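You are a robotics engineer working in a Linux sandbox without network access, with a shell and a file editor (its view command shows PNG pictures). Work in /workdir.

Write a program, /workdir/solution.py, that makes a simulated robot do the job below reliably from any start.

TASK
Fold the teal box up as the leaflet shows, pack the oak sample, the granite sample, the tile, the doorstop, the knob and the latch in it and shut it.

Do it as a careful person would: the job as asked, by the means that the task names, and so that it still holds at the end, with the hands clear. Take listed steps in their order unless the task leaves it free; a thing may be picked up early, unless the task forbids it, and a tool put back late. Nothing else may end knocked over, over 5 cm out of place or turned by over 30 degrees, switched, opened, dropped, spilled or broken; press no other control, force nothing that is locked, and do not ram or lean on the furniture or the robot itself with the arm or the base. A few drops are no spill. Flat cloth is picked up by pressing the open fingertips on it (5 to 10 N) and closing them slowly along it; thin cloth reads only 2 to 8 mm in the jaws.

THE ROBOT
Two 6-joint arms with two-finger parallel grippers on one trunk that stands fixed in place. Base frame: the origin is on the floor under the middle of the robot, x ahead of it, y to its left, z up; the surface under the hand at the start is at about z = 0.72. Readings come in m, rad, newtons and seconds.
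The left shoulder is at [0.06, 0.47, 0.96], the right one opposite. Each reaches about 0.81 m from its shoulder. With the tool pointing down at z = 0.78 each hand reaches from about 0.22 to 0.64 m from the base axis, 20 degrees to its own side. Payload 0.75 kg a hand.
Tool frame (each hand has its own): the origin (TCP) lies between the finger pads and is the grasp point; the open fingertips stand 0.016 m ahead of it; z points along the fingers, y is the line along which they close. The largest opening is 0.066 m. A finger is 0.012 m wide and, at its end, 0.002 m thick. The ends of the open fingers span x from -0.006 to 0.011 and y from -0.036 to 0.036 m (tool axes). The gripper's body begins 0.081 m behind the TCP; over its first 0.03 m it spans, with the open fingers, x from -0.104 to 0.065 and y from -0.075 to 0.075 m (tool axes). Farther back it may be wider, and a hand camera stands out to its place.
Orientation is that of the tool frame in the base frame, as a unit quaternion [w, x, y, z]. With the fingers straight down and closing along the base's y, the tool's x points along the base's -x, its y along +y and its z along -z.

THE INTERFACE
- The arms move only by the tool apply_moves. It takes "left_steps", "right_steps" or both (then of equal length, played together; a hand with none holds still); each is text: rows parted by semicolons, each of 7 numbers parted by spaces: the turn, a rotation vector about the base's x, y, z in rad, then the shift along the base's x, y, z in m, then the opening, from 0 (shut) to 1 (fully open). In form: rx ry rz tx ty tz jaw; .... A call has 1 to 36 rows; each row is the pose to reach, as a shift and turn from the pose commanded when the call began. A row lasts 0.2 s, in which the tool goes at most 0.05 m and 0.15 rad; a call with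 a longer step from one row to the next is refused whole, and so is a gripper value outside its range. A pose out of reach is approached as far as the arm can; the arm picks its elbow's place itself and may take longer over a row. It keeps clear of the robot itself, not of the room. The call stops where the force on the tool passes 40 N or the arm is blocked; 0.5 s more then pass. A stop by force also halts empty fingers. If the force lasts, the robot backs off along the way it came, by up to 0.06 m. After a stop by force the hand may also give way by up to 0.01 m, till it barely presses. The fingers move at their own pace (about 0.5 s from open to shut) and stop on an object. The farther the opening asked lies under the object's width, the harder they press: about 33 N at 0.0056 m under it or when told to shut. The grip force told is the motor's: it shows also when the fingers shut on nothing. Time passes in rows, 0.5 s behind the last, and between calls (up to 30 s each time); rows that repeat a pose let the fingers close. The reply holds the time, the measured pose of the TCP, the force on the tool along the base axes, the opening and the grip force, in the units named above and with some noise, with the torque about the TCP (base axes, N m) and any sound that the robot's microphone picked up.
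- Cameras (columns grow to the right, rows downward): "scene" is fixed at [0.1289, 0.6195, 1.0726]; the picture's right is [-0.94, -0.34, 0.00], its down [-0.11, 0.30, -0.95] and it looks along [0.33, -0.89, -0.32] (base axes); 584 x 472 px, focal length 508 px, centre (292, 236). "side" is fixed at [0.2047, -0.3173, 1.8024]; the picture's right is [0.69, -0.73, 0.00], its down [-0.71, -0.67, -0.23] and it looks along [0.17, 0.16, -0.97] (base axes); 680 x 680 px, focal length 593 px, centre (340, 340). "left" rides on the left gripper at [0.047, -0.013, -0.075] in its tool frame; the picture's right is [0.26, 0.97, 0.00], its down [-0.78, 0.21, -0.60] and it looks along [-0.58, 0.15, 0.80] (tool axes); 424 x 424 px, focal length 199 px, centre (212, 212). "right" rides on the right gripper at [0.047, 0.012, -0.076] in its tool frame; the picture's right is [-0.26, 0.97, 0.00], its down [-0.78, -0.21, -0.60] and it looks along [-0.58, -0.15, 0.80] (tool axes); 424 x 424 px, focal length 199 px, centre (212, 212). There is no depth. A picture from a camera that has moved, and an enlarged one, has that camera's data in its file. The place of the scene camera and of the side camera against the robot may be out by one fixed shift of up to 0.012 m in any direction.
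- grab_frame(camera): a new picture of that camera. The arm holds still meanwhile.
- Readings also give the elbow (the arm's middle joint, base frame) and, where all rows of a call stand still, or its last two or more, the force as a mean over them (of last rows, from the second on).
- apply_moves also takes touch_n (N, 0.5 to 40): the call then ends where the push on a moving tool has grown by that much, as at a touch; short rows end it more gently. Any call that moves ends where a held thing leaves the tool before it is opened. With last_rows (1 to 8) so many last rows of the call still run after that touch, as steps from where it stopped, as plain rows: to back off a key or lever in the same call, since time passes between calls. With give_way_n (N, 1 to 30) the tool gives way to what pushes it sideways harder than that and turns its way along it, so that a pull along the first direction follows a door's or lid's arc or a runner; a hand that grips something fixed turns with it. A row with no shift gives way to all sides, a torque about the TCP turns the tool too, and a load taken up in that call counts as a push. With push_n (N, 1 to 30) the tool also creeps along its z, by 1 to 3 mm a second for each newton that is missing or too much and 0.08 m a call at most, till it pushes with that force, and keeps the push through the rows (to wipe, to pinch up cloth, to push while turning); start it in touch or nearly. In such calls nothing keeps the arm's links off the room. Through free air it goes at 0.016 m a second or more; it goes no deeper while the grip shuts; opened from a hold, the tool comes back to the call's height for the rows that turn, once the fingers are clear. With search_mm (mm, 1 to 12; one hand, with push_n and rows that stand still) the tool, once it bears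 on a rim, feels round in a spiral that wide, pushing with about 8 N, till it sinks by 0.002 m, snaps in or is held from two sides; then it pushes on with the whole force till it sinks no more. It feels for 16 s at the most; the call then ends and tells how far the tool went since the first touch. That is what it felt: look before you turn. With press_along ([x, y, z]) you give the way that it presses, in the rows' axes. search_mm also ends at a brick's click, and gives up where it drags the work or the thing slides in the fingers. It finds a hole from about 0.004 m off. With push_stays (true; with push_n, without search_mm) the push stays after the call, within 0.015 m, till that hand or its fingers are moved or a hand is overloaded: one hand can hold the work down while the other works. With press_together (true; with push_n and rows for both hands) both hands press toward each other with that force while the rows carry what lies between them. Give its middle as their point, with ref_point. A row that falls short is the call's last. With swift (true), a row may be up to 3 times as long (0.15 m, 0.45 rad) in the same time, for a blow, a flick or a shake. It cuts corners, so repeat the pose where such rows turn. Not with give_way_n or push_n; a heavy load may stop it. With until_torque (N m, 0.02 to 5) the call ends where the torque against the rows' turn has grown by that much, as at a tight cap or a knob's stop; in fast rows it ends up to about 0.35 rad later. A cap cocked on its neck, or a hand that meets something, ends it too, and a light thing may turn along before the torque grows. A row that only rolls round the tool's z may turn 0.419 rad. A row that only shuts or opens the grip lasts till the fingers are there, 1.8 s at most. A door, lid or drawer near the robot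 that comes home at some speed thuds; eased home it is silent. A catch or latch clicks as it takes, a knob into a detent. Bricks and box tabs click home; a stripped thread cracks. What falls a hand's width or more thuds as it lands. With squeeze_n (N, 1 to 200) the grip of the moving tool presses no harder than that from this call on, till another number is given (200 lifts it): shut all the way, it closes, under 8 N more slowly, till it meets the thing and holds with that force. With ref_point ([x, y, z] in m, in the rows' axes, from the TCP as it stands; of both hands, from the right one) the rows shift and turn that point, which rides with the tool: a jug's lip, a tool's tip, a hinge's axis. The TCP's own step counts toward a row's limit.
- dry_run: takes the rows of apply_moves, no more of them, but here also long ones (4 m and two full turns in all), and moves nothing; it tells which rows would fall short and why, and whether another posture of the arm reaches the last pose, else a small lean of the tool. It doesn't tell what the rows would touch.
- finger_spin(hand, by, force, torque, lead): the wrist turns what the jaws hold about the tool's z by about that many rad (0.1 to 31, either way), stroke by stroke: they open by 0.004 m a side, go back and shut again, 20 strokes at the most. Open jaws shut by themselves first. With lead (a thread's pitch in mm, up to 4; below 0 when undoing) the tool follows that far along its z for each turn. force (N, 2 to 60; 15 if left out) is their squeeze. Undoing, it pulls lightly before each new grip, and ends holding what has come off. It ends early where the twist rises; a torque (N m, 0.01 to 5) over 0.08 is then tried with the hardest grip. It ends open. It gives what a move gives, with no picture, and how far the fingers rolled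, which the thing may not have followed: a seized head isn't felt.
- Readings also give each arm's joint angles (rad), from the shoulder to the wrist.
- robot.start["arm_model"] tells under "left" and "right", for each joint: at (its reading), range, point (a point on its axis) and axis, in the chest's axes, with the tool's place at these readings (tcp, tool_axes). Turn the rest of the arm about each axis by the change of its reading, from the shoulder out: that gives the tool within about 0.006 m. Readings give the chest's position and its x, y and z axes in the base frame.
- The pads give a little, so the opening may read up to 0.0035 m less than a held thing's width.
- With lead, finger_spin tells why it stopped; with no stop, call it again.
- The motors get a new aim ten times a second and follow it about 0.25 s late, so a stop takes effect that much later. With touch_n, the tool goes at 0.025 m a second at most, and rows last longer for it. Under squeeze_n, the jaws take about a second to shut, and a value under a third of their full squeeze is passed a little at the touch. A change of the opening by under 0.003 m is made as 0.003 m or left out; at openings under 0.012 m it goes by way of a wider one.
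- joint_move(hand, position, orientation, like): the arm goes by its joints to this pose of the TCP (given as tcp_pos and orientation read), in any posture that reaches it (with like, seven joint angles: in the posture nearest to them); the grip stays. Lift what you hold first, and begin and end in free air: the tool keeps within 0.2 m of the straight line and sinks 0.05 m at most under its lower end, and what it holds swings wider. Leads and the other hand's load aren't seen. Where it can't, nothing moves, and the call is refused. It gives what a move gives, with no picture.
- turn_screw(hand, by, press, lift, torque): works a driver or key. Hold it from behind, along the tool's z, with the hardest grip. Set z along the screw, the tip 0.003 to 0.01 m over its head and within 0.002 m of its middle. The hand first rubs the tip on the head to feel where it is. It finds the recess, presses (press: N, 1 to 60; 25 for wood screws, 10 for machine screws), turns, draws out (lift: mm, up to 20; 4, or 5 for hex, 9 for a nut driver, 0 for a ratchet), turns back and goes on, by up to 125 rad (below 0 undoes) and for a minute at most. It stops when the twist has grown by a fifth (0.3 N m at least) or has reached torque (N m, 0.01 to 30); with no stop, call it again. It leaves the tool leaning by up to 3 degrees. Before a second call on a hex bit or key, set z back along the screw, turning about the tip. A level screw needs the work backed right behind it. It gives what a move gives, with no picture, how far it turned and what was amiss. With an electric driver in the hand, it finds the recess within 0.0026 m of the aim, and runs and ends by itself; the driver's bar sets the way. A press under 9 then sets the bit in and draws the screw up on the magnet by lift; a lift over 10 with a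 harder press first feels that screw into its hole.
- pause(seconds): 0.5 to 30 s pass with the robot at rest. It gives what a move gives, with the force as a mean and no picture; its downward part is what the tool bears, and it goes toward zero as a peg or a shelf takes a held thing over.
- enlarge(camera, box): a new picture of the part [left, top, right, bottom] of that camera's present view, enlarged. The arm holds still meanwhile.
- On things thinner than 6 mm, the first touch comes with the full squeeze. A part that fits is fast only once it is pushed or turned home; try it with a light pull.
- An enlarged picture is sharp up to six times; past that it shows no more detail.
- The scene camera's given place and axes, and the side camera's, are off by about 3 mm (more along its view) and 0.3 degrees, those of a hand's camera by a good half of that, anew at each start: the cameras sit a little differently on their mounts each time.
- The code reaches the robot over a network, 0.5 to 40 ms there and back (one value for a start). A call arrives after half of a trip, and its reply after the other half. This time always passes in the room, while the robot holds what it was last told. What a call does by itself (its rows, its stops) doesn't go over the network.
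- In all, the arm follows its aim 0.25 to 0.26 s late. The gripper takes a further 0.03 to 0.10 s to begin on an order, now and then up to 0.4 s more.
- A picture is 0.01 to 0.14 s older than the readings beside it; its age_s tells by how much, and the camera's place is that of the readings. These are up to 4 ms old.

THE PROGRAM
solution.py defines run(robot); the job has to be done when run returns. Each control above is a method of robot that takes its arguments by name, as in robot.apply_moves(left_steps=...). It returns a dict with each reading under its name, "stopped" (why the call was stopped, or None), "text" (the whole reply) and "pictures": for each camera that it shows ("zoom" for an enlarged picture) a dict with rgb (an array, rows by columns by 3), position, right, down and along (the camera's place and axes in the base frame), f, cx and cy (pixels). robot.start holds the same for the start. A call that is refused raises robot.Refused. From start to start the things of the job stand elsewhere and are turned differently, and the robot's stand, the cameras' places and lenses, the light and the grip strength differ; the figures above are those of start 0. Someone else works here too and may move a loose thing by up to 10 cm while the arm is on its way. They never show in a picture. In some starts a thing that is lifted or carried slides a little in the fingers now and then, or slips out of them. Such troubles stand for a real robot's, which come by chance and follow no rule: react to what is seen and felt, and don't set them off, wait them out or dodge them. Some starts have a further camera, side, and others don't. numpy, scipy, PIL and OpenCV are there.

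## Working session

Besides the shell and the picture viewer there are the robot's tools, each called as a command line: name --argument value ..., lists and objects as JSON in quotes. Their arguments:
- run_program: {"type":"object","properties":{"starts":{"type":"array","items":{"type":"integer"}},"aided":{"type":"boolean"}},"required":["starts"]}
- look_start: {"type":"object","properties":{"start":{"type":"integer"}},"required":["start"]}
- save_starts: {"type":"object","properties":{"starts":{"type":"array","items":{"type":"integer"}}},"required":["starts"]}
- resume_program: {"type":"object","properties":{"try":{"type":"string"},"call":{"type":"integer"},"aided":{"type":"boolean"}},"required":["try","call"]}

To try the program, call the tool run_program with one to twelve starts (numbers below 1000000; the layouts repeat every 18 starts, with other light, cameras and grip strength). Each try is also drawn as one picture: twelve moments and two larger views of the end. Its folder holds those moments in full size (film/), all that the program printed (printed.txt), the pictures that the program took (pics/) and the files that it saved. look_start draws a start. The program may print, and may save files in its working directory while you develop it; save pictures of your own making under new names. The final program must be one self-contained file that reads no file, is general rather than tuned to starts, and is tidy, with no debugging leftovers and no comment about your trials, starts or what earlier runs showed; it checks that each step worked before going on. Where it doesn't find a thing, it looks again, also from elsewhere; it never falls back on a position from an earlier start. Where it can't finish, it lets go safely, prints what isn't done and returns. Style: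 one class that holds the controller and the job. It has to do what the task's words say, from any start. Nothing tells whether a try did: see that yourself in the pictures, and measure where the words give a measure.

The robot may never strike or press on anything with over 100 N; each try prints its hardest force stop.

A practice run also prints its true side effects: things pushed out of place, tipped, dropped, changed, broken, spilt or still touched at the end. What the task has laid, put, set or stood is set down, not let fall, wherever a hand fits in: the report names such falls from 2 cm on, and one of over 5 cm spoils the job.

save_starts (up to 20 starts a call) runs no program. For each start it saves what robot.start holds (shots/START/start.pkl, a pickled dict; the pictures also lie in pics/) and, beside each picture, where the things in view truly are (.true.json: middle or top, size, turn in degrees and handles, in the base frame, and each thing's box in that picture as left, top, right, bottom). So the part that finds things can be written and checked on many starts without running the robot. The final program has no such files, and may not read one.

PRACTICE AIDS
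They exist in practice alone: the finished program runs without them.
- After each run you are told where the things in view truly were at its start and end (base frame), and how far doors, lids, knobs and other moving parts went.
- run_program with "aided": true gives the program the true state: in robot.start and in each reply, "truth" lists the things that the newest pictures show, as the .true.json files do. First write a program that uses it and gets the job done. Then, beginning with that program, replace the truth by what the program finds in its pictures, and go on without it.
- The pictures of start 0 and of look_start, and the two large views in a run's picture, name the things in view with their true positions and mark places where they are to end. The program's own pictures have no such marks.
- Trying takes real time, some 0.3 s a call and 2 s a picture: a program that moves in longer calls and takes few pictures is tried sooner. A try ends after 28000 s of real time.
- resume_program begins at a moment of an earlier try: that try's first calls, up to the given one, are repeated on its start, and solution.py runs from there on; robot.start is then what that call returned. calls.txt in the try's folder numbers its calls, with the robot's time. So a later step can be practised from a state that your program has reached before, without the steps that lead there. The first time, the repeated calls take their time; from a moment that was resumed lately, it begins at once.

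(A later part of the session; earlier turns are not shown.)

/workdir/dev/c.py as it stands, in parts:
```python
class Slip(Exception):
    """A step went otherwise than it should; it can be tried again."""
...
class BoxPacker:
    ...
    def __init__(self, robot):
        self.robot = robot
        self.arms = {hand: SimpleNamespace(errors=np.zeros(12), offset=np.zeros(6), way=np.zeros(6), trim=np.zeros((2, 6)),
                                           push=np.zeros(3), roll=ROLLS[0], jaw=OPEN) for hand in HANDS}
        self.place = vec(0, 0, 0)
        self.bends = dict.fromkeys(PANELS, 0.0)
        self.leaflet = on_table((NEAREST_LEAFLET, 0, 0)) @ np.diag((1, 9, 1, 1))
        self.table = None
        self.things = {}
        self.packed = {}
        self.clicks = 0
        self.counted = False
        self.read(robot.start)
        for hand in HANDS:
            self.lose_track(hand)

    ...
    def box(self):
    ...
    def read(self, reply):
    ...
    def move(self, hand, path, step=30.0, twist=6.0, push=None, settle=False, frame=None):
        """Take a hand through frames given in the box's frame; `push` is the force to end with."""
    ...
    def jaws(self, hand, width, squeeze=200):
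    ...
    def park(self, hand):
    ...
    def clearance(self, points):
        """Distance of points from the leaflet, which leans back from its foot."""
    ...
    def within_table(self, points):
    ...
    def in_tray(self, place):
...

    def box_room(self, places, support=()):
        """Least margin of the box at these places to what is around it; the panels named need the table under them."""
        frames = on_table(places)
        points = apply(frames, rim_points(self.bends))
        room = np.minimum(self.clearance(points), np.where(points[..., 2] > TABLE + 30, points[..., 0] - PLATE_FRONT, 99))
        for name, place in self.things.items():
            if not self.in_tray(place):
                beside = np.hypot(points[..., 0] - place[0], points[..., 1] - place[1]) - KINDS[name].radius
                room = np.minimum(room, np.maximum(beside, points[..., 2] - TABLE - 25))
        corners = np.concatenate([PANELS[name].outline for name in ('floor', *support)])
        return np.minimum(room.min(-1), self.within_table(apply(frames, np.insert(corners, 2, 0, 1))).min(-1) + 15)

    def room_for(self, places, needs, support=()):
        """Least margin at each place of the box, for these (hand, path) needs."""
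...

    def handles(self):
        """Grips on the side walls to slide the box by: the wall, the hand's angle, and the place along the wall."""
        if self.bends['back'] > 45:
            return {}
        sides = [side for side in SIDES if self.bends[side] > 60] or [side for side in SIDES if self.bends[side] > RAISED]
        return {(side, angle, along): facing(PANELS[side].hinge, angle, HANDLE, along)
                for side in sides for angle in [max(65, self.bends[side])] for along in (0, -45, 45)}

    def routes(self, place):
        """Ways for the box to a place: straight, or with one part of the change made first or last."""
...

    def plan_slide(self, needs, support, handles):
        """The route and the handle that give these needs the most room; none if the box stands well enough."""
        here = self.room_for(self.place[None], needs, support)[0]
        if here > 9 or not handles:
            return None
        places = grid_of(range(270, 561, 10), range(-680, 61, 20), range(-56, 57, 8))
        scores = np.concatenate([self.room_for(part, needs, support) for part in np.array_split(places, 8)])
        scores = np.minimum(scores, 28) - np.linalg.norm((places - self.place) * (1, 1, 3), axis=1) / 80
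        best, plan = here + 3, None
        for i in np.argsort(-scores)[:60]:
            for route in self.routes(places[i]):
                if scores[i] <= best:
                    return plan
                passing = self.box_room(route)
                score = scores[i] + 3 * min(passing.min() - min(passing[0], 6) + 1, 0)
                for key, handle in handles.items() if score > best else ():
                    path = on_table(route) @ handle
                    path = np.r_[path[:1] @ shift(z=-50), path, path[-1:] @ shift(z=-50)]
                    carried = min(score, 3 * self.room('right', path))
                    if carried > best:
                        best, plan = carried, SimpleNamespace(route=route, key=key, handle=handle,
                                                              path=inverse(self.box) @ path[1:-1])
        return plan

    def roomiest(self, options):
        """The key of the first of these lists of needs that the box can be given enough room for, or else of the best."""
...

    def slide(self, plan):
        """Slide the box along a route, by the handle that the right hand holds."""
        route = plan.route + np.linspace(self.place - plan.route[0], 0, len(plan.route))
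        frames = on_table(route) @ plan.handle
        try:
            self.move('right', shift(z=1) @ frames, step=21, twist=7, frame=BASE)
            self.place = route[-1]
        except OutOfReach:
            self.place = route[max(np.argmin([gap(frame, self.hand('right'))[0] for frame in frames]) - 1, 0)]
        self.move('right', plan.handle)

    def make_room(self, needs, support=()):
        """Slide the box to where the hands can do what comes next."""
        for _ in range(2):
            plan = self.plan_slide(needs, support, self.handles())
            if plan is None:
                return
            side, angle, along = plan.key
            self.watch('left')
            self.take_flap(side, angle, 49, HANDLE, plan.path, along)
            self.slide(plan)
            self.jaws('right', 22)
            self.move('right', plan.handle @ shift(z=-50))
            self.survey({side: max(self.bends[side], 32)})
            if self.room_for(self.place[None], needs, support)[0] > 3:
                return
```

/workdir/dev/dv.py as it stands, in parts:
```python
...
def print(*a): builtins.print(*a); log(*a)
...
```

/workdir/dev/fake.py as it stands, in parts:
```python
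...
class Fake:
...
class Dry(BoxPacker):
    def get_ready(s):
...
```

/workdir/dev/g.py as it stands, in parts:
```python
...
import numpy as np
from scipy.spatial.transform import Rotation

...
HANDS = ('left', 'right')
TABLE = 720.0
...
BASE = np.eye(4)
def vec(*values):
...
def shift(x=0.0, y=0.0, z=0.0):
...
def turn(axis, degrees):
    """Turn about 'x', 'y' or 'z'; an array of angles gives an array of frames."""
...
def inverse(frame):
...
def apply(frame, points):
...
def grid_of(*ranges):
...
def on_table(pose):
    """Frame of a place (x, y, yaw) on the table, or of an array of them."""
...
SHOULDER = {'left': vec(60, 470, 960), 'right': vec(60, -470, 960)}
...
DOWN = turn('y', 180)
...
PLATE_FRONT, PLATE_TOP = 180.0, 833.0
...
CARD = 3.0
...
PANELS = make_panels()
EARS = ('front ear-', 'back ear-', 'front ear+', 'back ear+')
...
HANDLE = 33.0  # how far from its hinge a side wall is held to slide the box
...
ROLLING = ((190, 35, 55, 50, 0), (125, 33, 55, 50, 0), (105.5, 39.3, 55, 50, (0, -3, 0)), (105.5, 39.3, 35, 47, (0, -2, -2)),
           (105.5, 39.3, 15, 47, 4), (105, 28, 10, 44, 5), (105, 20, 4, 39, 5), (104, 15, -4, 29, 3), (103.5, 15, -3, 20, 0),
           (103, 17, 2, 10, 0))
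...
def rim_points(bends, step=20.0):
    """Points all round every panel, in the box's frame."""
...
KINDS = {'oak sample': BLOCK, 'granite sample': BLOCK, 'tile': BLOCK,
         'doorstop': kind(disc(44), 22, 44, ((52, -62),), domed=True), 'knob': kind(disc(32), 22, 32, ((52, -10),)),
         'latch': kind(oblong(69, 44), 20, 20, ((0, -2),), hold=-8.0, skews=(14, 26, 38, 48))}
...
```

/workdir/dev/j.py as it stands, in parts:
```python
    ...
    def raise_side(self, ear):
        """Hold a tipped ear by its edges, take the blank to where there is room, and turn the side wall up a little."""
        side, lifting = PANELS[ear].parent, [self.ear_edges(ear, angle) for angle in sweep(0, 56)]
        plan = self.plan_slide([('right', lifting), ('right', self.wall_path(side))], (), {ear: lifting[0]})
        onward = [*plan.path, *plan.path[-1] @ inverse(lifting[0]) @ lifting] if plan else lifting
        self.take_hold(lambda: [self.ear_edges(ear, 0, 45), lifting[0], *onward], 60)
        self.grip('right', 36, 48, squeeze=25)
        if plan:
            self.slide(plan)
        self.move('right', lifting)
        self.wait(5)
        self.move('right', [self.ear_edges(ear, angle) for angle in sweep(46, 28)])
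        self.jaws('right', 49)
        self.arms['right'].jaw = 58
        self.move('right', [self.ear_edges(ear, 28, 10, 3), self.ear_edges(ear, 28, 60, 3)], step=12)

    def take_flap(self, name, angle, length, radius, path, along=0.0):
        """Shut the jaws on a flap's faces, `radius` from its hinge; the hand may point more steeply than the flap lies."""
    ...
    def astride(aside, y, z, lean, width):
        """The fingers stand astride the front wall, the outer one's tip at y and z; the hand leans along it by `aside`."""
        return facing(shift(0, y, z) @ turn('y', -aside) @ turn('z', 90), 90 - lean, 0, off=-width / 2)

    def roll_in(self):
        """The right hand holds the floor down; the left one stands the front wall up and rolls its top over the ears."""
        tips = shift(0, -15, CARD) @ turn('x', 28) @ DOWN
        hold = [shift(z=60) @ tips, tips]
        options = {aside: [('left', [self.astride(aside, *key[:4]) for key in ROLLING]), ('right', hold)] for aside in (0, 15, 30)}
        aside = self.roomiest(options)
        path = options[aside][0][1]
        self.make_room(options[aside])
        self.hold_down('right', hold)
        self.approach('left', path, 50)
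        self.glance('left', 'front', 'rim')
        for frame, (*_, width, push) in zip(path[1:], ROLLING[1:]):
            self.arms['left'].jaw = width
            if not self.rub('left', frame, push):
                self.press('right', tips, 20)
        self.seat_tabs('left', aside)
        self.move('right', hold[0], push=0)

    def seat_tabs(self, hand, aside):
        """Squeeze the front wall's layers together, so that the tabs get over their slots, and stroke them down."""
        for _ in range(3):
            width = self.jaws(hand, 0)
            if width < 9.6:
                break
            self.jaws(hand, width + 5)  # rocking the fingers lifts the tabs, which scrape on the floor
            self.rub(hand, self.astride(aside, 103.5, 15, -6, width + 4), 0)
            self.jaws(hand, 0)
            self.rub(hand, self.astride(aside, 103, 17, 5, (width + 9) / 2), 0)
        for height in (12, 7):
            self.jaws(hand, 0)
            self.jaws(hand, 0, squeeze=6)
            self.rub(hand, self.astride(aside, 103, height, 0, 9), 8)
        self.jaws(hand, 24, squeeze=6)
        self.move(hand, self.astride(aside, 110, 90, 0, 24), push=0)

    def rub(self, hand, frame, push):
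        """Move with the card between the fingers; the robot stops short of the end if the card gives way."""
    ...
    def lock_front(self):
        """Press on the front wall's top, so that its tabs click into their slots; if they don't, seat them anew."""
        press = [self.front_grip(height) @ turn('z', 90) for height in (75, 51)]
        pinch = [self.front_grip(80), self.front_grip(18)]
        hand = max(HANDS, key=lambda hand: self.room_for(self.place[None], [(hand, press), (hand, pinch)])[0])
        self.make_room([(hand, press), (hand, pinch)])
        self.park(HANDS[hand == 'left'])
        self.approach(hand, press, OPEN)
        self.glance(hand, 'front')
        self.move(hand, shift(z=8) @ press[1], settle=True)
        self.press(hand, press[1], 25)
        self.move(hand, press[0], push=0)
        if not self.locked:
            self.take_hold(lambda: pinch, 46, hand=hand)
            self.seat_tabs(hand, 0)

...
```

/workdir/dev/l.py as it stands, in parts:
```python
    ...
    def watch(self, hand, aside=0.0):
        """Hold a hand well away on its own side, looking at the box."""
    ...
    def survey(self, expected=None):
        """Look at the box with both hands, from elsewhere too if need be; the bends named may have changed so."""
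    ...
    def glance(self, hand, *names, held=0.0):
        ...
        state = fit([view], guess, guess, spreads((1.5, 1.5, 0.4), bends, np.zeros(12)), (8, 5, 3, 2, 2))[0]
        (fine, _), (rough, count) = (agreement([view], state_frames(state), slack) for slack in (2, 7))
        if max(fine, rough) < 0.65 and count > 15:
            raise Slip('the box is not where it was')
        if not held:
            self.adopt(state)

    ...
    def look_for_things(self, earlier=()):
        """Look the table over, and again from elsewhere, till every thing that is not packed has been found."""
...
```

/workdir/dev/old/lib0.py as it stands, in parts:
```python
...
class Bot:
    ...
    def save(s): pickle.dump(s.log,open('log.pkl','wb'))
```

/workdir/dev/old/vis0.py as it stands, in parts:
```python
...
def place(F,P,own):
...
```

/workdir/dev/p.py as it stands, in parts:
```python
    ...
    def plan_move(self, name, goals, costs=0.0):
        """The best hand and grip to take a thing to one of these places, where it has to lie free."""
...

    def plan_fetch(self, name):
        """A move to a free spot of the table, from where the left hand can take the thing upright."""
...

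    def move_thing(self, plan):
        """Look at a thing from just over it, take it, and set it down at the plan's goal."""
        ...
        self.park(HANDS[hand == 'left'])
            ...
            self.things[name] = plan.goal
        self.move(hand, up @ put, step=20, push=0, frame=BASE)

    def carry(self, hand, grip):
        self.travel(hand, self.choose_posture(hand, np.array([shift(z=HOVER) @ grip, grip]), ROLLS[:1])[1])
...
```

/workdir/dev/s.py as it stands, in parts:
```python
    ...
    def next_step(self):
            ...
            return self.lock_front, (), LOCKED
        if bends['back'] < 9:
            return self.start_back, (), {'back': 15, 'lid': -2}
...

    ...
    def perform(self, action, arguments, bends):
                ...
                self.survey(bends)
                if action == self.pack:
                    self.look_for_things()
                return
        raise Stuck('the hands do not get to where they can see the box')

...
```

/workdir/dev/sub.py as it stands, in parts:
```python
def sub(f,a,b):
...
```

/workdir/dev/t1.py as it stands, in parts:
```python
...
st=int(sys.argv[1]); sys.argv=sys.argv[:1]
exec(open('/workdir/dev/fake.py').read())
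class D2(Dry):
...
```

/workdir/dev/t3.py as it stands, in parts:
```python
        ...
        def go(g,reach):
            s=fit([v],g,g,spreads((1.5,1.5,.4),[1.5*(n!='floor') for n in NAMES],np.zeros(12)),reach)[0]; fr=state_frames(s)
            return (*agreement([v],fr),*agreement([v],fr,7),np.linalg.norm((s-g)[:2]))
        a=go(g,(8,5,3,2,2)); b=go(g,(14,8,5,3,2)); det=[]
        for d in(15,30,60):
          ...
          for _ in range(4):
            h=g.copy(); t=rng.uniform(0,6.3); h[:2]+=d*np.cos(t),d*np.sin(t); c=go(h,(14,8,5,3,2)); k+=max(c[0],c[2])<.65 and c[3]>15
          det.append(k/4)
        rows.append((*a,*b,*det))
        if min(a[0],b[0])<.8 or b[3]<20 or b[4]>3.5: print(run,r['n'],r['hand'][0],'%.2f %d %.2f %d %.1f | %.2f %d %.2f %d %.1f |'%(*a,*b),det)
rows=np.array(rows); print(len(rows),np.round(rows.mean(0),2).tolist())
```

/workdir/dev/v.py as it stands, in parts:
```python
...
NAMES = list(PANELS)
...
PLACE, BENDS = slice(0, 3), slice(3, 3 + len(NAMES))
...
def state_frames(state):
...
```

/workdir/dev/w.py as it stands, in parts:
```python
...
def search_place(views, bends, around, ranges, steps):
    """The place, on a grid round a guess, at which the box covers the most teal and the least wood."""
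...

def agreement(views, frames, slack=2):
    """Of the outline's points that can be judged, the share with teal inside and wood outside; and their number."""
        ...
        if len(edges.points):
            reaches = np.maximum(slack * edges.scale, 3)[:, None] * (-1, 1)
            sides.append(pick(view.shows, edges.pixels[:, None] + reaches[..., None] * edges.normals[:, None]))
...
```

View /tmp/a.png

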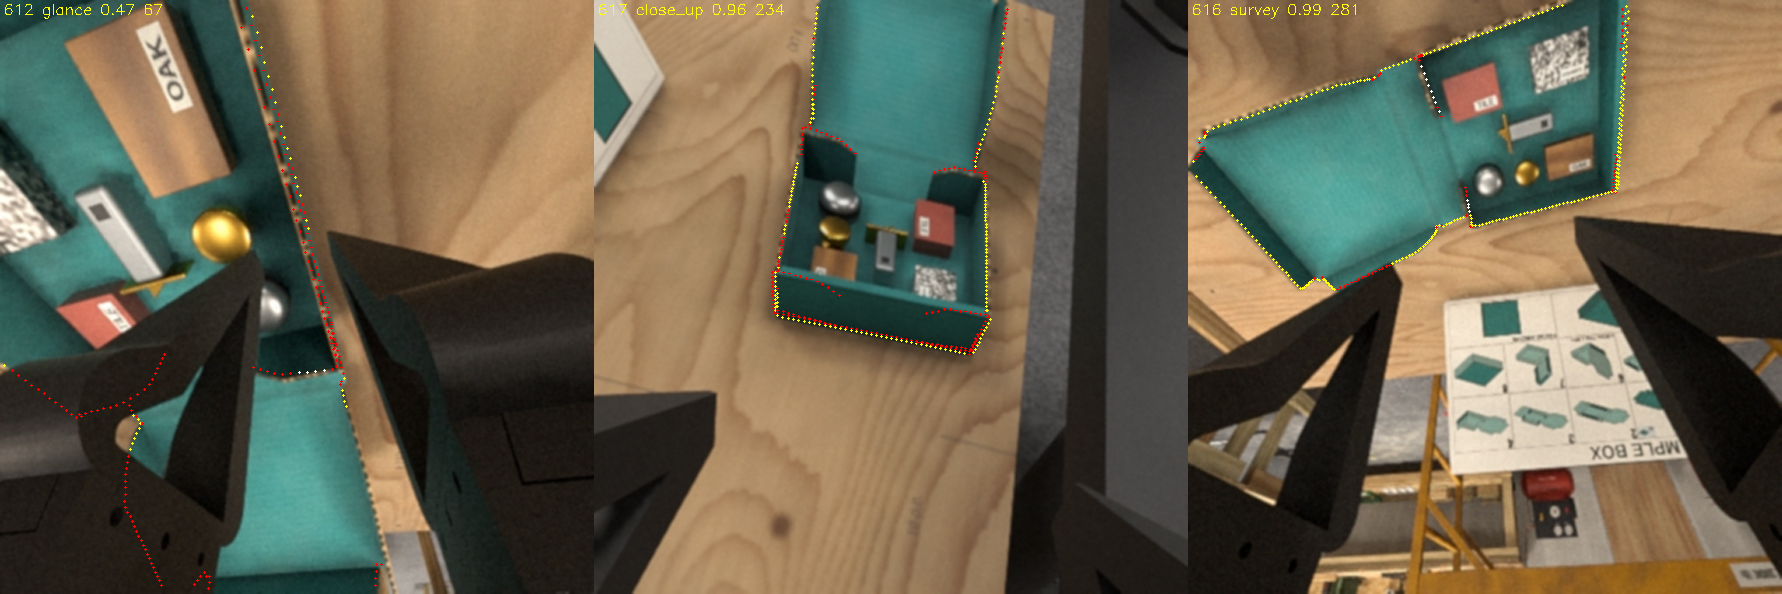

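```bash
cd /workdir/dev; python3 - <<'EOF'
from sub import sub
sub('l.py',"""        if max(fine, rough) < 0.65 and count > 15:
            raise Slip('the box is not where it was')
""","""        if max(fine, rough) < 0.65 and count > 15 and all(np.linalg.norm(tips - spot) > 12 for spot in self.doubts):
            if np.linalg.norm(search_place([view], self.bends, self.place, (60, 60, 1), (10, 10, 1)) - self.place) > 12:
                self.doubts.append(tips)  # a view that has misled once is not heeded again
                raise Slip('the box is not where it was')
""")
sub('c.py',"        self.clicks = 0\n","        self.clicks = 0\n        self.doubts = []\n")
sub('j.py',"tips = shift(0, -15, CARD) @ turn('x', 28) @ DOWN","tips = shift(0, -42, CARD) @ turn('x', 28) @ DOWN")
sub('j.py',"""            self.rub(hand, self.astride(aside, 103, height, 0, 9), 8)
""","""            self.rub(hand, self.astride(aside, 103, height, 0, 9), 8)
            if self.clicks >= 2:
                break
""")
sub('s.py',"if bends['back'] < 9:","if bends['back'] + 0.8 * bends['lid'] < 7:")
sub('t3.py',"k+=max(c[0],c[2])<.65 and c[3]>15","k+=bool(max(c[0],c[2])<.65 and c[3]>15 and far(h)>12)")
sub('t3.py',"        a=go(g,(8,5,3,2,2))","        far=lambda g:np.linalg.norm(search_place([v],dict(zip(NAMES,g[BENDS])),g[PLACE],(60,60,1),(10,10,1))-g[PLACE])\n        a=go(g,(8,5,3,2,2))")
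sub('t3.py',"if min(a[0],b[0])<.8 or b[3]<20 or b[4]>3.5: print(","if max(a[0],a[2])<.75 or far(g)>12: print(round(far(g)),")
EOF
python3 t3.py 056_start6 056_start12 057 &
cat > t2.py <<'EOF'
import sys; A=sys.argv[1:]; sys.argv=sys.argv[:1]
exec(open('/workdir/dev/fake.py').read())
import cv2
ims=[]
for st in map(int,A):
    d=Dry(Fake(st)); d.st=st; d.get_ready(); start=d.place.copy(); d.bends.update({'side+':82,'side-':82,'front':42,'rim':54,**dict.fromkeys(EARS,90)})
    tips = shift(0, -42, CARD) @ turn('x', 28) @ DOWN; hold=[shift(z=60) @ tips, tips]
    places = grid_of(range(270, 561, 10), range(-480, 61, 20), range(-56, 57, 8))
    im=np.full((620,400,3),255,'u1'); P=lambda p:(int((p[0]-100)*.55),int((450-p[1])*.55))
    g=grid_of(range(100,820,6),range(-680,450,6))
    for p in g[d.within_table(g)>0]: cv2.circle(im,P(p),2,(235,220,190),-1)
    for aside,col,dx in((0,(0,150,0),0),(15,(0,0,255),3),(30,(200,0,200),6)):
        r=d.room_for(places,[('left',[d.astride(aside,*k[:4]) for k in ROLLING]),('right',hold)])
        print(st,aside,'best',places[r.argmax()],r.max().round(),'n>5',(r>5).sum())
        for p in places[r>5]: cv2.circle(im,P(p+(0,dx*2,0)),1,col,-1)
    for n,p in d.things.items(): cv2.circle(im,P(p),int(KINDS[n].radius*.55),(200,0,0),1)
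    for p in apply(on_table(start),rim_points({},8)): cv2.circle(im,P(p),1,(0,130,130),-1)
    cv2.line(im,P(apply(d.leaflet,vec(0,-215,0))),P(apply(d.leaflet,vec(0,215,0))),(0,0,0),2); cv2.line(im,P((180,450)),P((180,-680)),(99,99,99),1); cv2.putText(im,str(st),(3,14),0,.5,(0,0,0),1)
    ims.append(im)
from PIL import Image; Image.fromarray(np.hstack(ims)).save('/tmp/a.png')
EOF
python3 t2.py 1 2 17 12; wait
```

```text
1 0 best [350. -80. -16.] 9.0 n>5 12
1 15 best [ 360. -120.    0.] 11.0 n>5 12
1 30 best [ 360. -120.    0.] 11.0 n>5 4
2 0 best [ 330. -120.   -8.] 4.0 n>5 0
2 15 best [ 360. -120.    0.] 5.0 n>5 0
2 30 best [ 360. -120.    0.] 5.0 n>5 0
17 0 best [380.   0.   0.] 9.0 n>5 30
17 15 best [380.   0.   0.] 9.0 n>5 35
17 30 best [400. -20.  16.] 9.0 n>5 18
12 0 best [ 300. -140.    0.] 9.0 n>5 29
12 15 best [ 340. -140.  -32.] 14.0 n>5 48
12 30 best [ 350. -160.  -32.] 19.0 n>5 146
14 056_start6 98 r 0.87 83 0.52 80 1.1 | 0.86 84 0.52 80 1.1 | [0.75, 1.0, 1.0]
14 056_start6 150 r 0.98 57 0.66 61 1.1 | 0.98 57 0.66 61 1.1 | [0.5, 1.0, 1.0]
14 056_start6 237 r 0.98 65 0.99 75 1.7 | 0.98 65 0.99 75 1.7 | [0.75, 1.0, 1.0]
14 056_start6 272 r 0.98 158 0.70 151 2.8 | 0.99 157 0.70 150 2.8 | [0.0, 1.0, 1.0]
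22 056_start6 391 r 1.00 45 1.00 44 1.6 | 1.00 45 1.00 44 1.6 | [0.75, 1.0, 1.0]
14 056_start6 416 l 0.89 17 1.00 13 0.9 | 0.89 17 1.00 13 1.3 | [0.0, 0.5, 1.0]
20 056_start6 505 l 0.94 83 0.98 100 2.6 | 0.94 83 0.98 100 2.6 | [0.25, 0.75, 1.0]
51 056_start6 525 l 0.64 41 1.00 30 2.9 | 0.71 37 1.00 29 2.5 | [1.0, 1.0, 1.0]
61 056_start6 550 l 0.55 48 1.00 27 2.4 | 0.55 48 1.00 27 2.4 | [0.75, 1.0, 1.0]
61 056_start6 575 l 0.82 33 1.00 31 1.9 | 0.97 32 1.00 31 1.5 | [0.75, 0.75, 1.0]
61 056_start6 602 l 0.74 41 1.00 31 1.7 | 1.00 30 1.00 32 1.4 | [0.0, 0.75, 1.0]
14 056_start12 221 r 0.98 58 0.99 71 1.9 | 0.98 58 0.99 71 1.9 | [0.5, 1.0, 1.0]
20 056_start12 289 r 0.87 187 0.93 191 0.9 | 0.88 187 0.93 190 0.9 | [0.25, 1.0, 1.0]
61 057 327 r 0.87 93 0.56 107 2.0 | 0.87 92 0.56 106 2.0 | [0.0, 0.75, 1.0]
45 057 350 l 0.87 54 1.00 48 2.0 | 0.89 53 1.00 48 2.0 | [0.25, 0.75, 1.0]
14 057 433 l 0.91 21 1.00 12 0.5 | 0.95 21 1.00 12 0.5 | [0.5, 1.0, 1.0]
63 057 454 l 0.74 42 0.68 43 1.2 | 0.74 42 0.68 43 1.2 | [0.5, 1.0, 1.0]
50 057 490 l 0.36 57 0.50 41 0.8 | 0.36 57 0.50 41 0.8 | [1.0, 1.0, 1.0]
72 057 531 l 1.00 46 1.00 46 3.1 | 1.00 46 1.00 46 3.1 | [0.0, 0.5, 1.0]
61 057 551 l 0.68 59 0.97 62 0.7 | 0.68 59 0.97 62 0.7 | [0.5, 1.0, 1.0]
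14 057 581 r 0.96 292 0.95 290 2.3 | 0.96 293 0.95 290 2.3 | [0.25, 0.75, 1.0]
60 057 612 r 0.56 51 0.55 55 1.2 | 0.54 49 0.55 55 1.2 | [0.25, 1.0, 0.75]
60 057 620 r 0.42 47 0.52 49 1.7 | 0.42 47 0.52 49 1.7 | [1.0, 1.0, 1.0]
60 057 628 r 0.54 51 0.55 57 1.3 | 0.54 51 0.55 57 1.3 | [0.25, 0.75, 1.0]
60 057 636 r 0.53 50 0.51 52 1.2 | 0.54 49 0.52 53 1.2 | [0.5, 1.0, 1.0]
65 [0.87, 86.62, 0.88, 86.86, 1.58, 0.87, 86.62, 0.88, 86.55, 1.68, 0.4, 0.88, 0.98]
```

View /tmp/a.png

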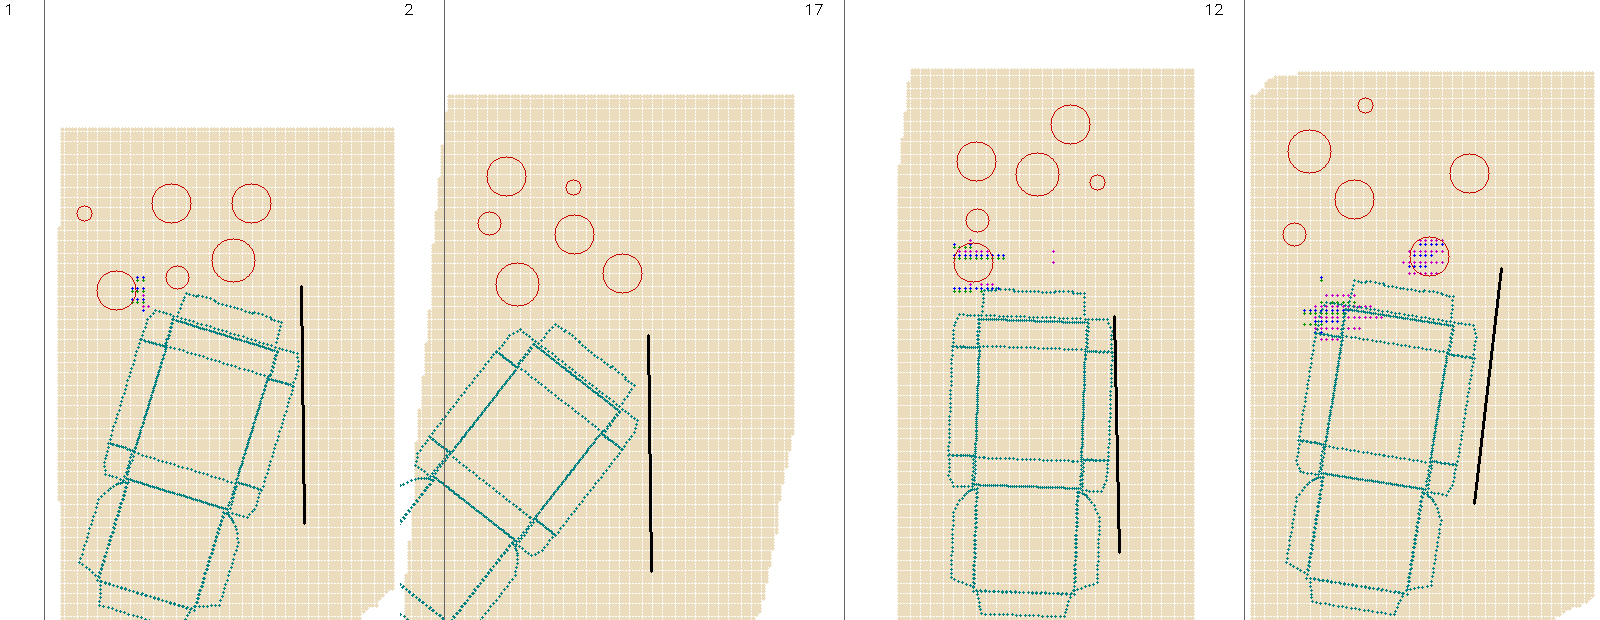

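```bash
cd /workdir/dev; python3 - <<'EOF'
from sub import sub
import re
sub('l.py',"""            if np.linalg.norm(search_place([view], self.bends, self.place, (60, 60, 1), (10, 10, 1)) - self.place) > 12:
                self.doubts.append(tips)  # a view that has misled once is not heeded again
                raise Slip('the box is not where it was')
""","""            self.doubts.append(tips)  # a view that has misled once is not heeded again
            raise Slip('the box is not where it was')
""")
sub('l.py',"state_frames(state), slack) for slack in (2, 7))","state_frames(state), slack) for slack in (3, 15))")
sub('w.py','def agreement(views, frames, slack=2):','def agreement(views, frames, slack=3):')
sub('w.py','np.maximum(slack * edges.scale, 3)','np.maximum(2 * edges.scale, slack)')
sub('t3.py',"agreement([v],fr,7)","agreement([v],fr,15)")
sub('t3.py'," and far(h)>12)",")"); sub('t3.py'," or far(g)>12: print(round(far(g)),",": print("); sub('t3.py',"go(h,(14,8,5,3,2))","go(h,(8,5,3,2,2))")
s=open('c.py').read()
a=s.index("    def box_room("); b=s.index("    def handles(")
s=s[:a]+'''    def gaps_to(self, places, points):
        """How far the low parts of the box, at these places, stay from points of the table (last axis)."""
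        rim = rim_points(self.bends)
        local = apply(inverse(on_table(places)), np.insert(points, 2, TABLE, 1))[..., :2]
        apart = cKDTree(rim[rim[:, 2] < 35, :2]).query(local, distance_upper_bound=120)[0]
        return np.where(np.abs(local).max(-1) < 100, 0, apart)

    def box_room(self, places, support=(), among_things=True):
        """Least margin of the box at these places to what is around it; the panels named need the table under them."""
        frames = on_table(places)
        points = apply(frames, rim_points(self.bends))
        room = np.minimum(self.clearance(points), np.where(points[..., 2] > TABLE + 30, points[..., 0] - PLATE_FRONT, 99)).min(-1)
        for name, place in self.things.items() if among_things else ():
            if not self.in_tray(place):
                room = np.minimum(room, self.gaps_to(places, place[None, :2])[:, 0] - KINDS[name].radius)
        corners = np.concatenate([PANELS[name].outline for name in ('floor', *support)])
        return np.minimum(room, self.within_table(apply(frames, np.insert(corners, 2, 0, 1))).min(-1) + 15)

    def room_for(self, places, needs, support=(), among_things=True):
        """Least margin at each place of the box, for these (hand, path) needs."""
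        room = self.box_room(places, support, among_things)
        for hand, path in needs:
            good = room > -15
            room[good] = np.minimum(room[good], self.room(hand, on_table(places[good])[:, None] @ np.array(path)))
        return room

'''+s[b:]
a=s.index("    def plan_slide("); b=s.index("    def slide(")
s=s[:a]+'''    def plan_slide(self, needs, support, handles, among_things=True):
        """The route and the handle that give these needs the most room; no route if the box stands well enough."""
        plan = SimpleNamespace(route=None, room=self.room_for(self.place[None], needs, support, among_things)[0])
        if plan.room > 8.5 or not handles:
            return plan
        places = grid_of(range(270, 561, 10), range(-680, 61, 20), range(-56, 57, 8))
        rooms = np.concatenate([self.room_for(part, needs, support, among_things) for part in np.array_split(places, 8)])
        scores = np.minimum(rooms, 28) - np.linalg.norm((places - self.place) * (1, 1, 3), axis=1) / 80
        best = plan.room + 3
        for i in np.argsort(-scores)[:60]:
            for route in self.routes(places[i]):
                if scores[i] <= best:
                    return plan
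                passing = self.box_room(route, (), among_things)
                score = scores[i] + 3 * min(passing.min() - min(passing[0], 6) + 1, 0)
                for key, handle in handles.items() if score > best else ():
                    path = on_table(route) @ handle
                    path = np.r_[path[:1] @ shift(z=-50), path, path[-1:] @ shift(z=-50)]
                    carried = min(score, 3 * self.room('right', path))
                    if carried > best:
                        best, plan = carried, SimpleNamespace(route=route, room=rooms[i] + carried - scores[i], key=key,
                                                              handle=handle, path=inverse(self.box) @ path[1:-1])
        return plan

'''+s[b:]
a=s.index("    def make_room(")
s=s[:a]+'''    def make_room(self, needs, support=()):
        """Slide the box to where the hands can do what comes next; things that lie in its way are set aside."""
        for _ in range(2):
            plan = self.plan_slide(needs, support, self.handles())
            if plan.room < 6 and self.things:
                free = self.plan_slide(needs, support, self.handles(), among_things=False)
                if free.route is not None and free.room > plan.room + 4:
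                    self.clear_way(free.route)
                    plan = self.plan_slide(needs, support, self.handles())
            if plan.route is None:
                return
            side, angle, along = plan.key
            self.watch('left')
            self.take_flap(side, angle, 49, HANDLE, plan.path, along)
            self.slide(plan)
            self.jaws('right', 22)
            self.move('right', plan.handle @ shift(z=-50))
            self.survey({side: max(self.bends[side], 32)})
            if self.room_for(self.place[None], needs, support)[0] > 3:
                return
'''
open('c.py','w').write(s)
sub('g.py',"from scipy.spatial.transform","from scipy.spatial import cKDTree\nfrom scipy.spatial.transform")
sub('j.py',"@ lifting] if plan else lifting","@ lifting] if plan.route is not None else lifting")
sub('j.py',"        if plan:\n","        if plan.route is not None:\n")
sub('j.py',"""        options = {aside: [('left', [self.astride(aside, *key[:4]) for key in ROLLING]), ('right', hold)] for aside in (0, 15, 30)}
        aside = self.roomiest(options)
        path = options[aside][0][1]
        self.make_room(options[aside])
""","""        path = [self.astride(*key[:4]) for key in ROLLING]
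        self.make_room([('left', path), ('right', hold)])
""")
s=open('j.py').read()
s=s.replace("astride(aside, ","astride(").replace("seat_tabs('left', aside)","seat_tabs('left')").replace("seat_tabs(hand, 0)","seat_tabs(hand)").replace("seat_tabs(self, hand, aside)","seat_tabs(self, hand)").replace(" @ turn('y', -aside)","").replace("; the hand leans along it by `aside`","")
open('j.py','w').write(s)
s=open('p.py').read()
a=s.index("    def plan_fetch("); b=s.index("    def move_thing(")
s=s[:a]+'''    def plan_fetch(self, name, route=None):
        """A move to a free spot of the table, clear of a route of the box, where the left hand can take the thing upright."""
        spots = grid_of(range(280, 561, 40), range(80, 401, 40), range(0, 360, 45))
        far = np.linalg.norm(spots[:, :2] - SHOULDER['left'][:2], axis=1)
        good = (self.within_table(spots) > 45) & (far < 540) & (self.clearance(on_table(spots)[:, :3, 3]) > 80)
        if route is not None:
            good &= self.gaps_to(route, spots[:, :2]).min(0) > KINDS[name].radius + 25
        return self.plan_move(name, spots[good], far[good] / 50) if good.any() else None

    def clear_way(self, route):
        """Set aside the things that lie on a route of the box."""
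        for name in sorted(self.things, key=lambda name: -self.things[name][1]):
            if self.gaps_to(route, self.things[name][None, :2]).min() < KINDS[name].radius + 9:
                if plan := self.plan_fetch(name, route):
                    self.move_thing(plan)

'''+s[b:]
open('p.py','w').write(s)
sub('p.py',"        self.park(HANDS[hand == 'left'])\n        up, planned","        self.park(HANDS[hand == 'left'])\n        self.handling = True\n        up, planned")
sub('p.py',"        self.move(hand, up @ put, step=20, push=0, frame=BASE)\n","        self.move(hand, up @ put, step=20, push=0, frame=BASE)\n        self.handling = False\n")
sub('c.py',"        self.doubts = []\n","        self.doubts = []\n        self.handling = False\n")
sub('s.py',"                if action == self.pack:\n                    self.look_for_things()\n","                if self.handling or action == self.pack:\n                    self.look_for_things()\n                    self.handling = False\n")
EOF
python3 t3.py 056_start6 056_start12 057; time ./dry
```

```text
057 454 l 0.74 42 0.44 31 1.2 | 0.74 42 0.44 31 1.2 | [0.75, 1.0, 1.0]
057 490 l 0.36 57 0.54 45 0.8 | 0.36 57 0.54 45 0.8 | [1.0, 1.0, 1.0]
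65 [0.87, 86.62, 0.92, 75.85, 1.58, 0.87, 86.62, 0.92, 75.28, 1.68, 0.27, 0.76, 0.92]
0 slides 6 til:l FETCH doo:l FETCH calls 387 rows 2797 14s
1 slides 7 kno:l FETCH doo:l FETCH oak:l FETCH til:l FETCH calls 421 rows 2966 14s
2 slides 11 oak:l FETCH til:r FETCH lat:l FETCH pack[34,-4,8]!5 calls 455 rows 3138 10s
3 slides 9 calls 392 rows 2660 9s
4 slides 8 stanSs+!3 stanSs-[40,-64,56]!7 gra:l FETCH lat:l FETCH bendWw+[39,-20,0]!5 calls 418 rows 2927 12s
5 slides 8 calls 381 rows 2653 7s
6 slides 7 calls 373 rows 2629 6s
7 slides 8 calls 384 rows 2683 8s
8 slides 8 calls 393 rows 2731 7s
9 slides 7 oak:l FETCH doo:l FETCH calls 399 rows 2816 10s
10 slides 8 calls 386 rows 2884 8s
11 slides 8 lat:l FETCH oak:l FETCH doo:l FETCH calls 429 rows 2995 13s
12 slides 7 raisSf-[46,-60,24]!6 calls 377 rows 2795 8s
13 slides 8 calls 391 rows 2699 7s
14 slides 9 calls 394 rows 2774 8s
15 slides 9 til:r FETCH lat:r FETCH til:l FETCH lat:l FETCH doo:l FETCH calls 457 rows 3201 11s
16 slides 8 calls 383 rows 2788 7s
17 slides 6 doo:l FETCH oak:l FETCH calls 388 rows 2720 12s
real	1m27.722s
user	2m37.907s
sys	0m12.846s
```

```bash
cd /workdir && ls && wc -l dev/*.py | tail -30 && cat dev/mk 2>/dev/null; cat mk 2>/dev/null
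```

```text
__pycache__
dev
m.png
pics
runs
shots
solution.py
start0
v
   383 dev/c.py
    43 dev/cal.py
    37 dev/cal2.py
    15 dev/cal3.py
   101 dev/dv.py
    57 dev/fake.py
   289 dev/g.py
   144 dev/i.py
   271 dev/j.py
   171 dev/l.py
    19 dev/lay.py
    12 dev/mont.py
    19 dev/o.py
   149 dev/p.py
     4 dev/r.py
   157 dev/s.py
    14 dev/show.py
     2 dev/sub.py
    18 dev/t1.py
    20 dev/t2.py
    20 dev/t3.py
   192 dev/v.py
   129 dev/w.py
    22 dev/ws.py
    22 dev/x_probe.py
  2310 total
#!/bin/bash
# mk final | mk dev [stop-steps] [run-number call]
cd /workdir/dev; CORE="g.py v.py w.py i.py c.py l.py j.py p.py s.py"
if [ "$1" = final ]; then cat $CORE r.py > ../solution.py
else cat $CORE dv.py > ../solution.py; echo "STOP='$2'" >> ../solution.py
  if [ -n "$3" ]; then echo "STATE='$(cat $(ls -d ../runs/$3* | head -1)/state_$4.txt)'" >> ../solution.py; else echo "STATE=None" >> ../solution.py; fi
fi
python3 -m py_compile ../solution.py
```

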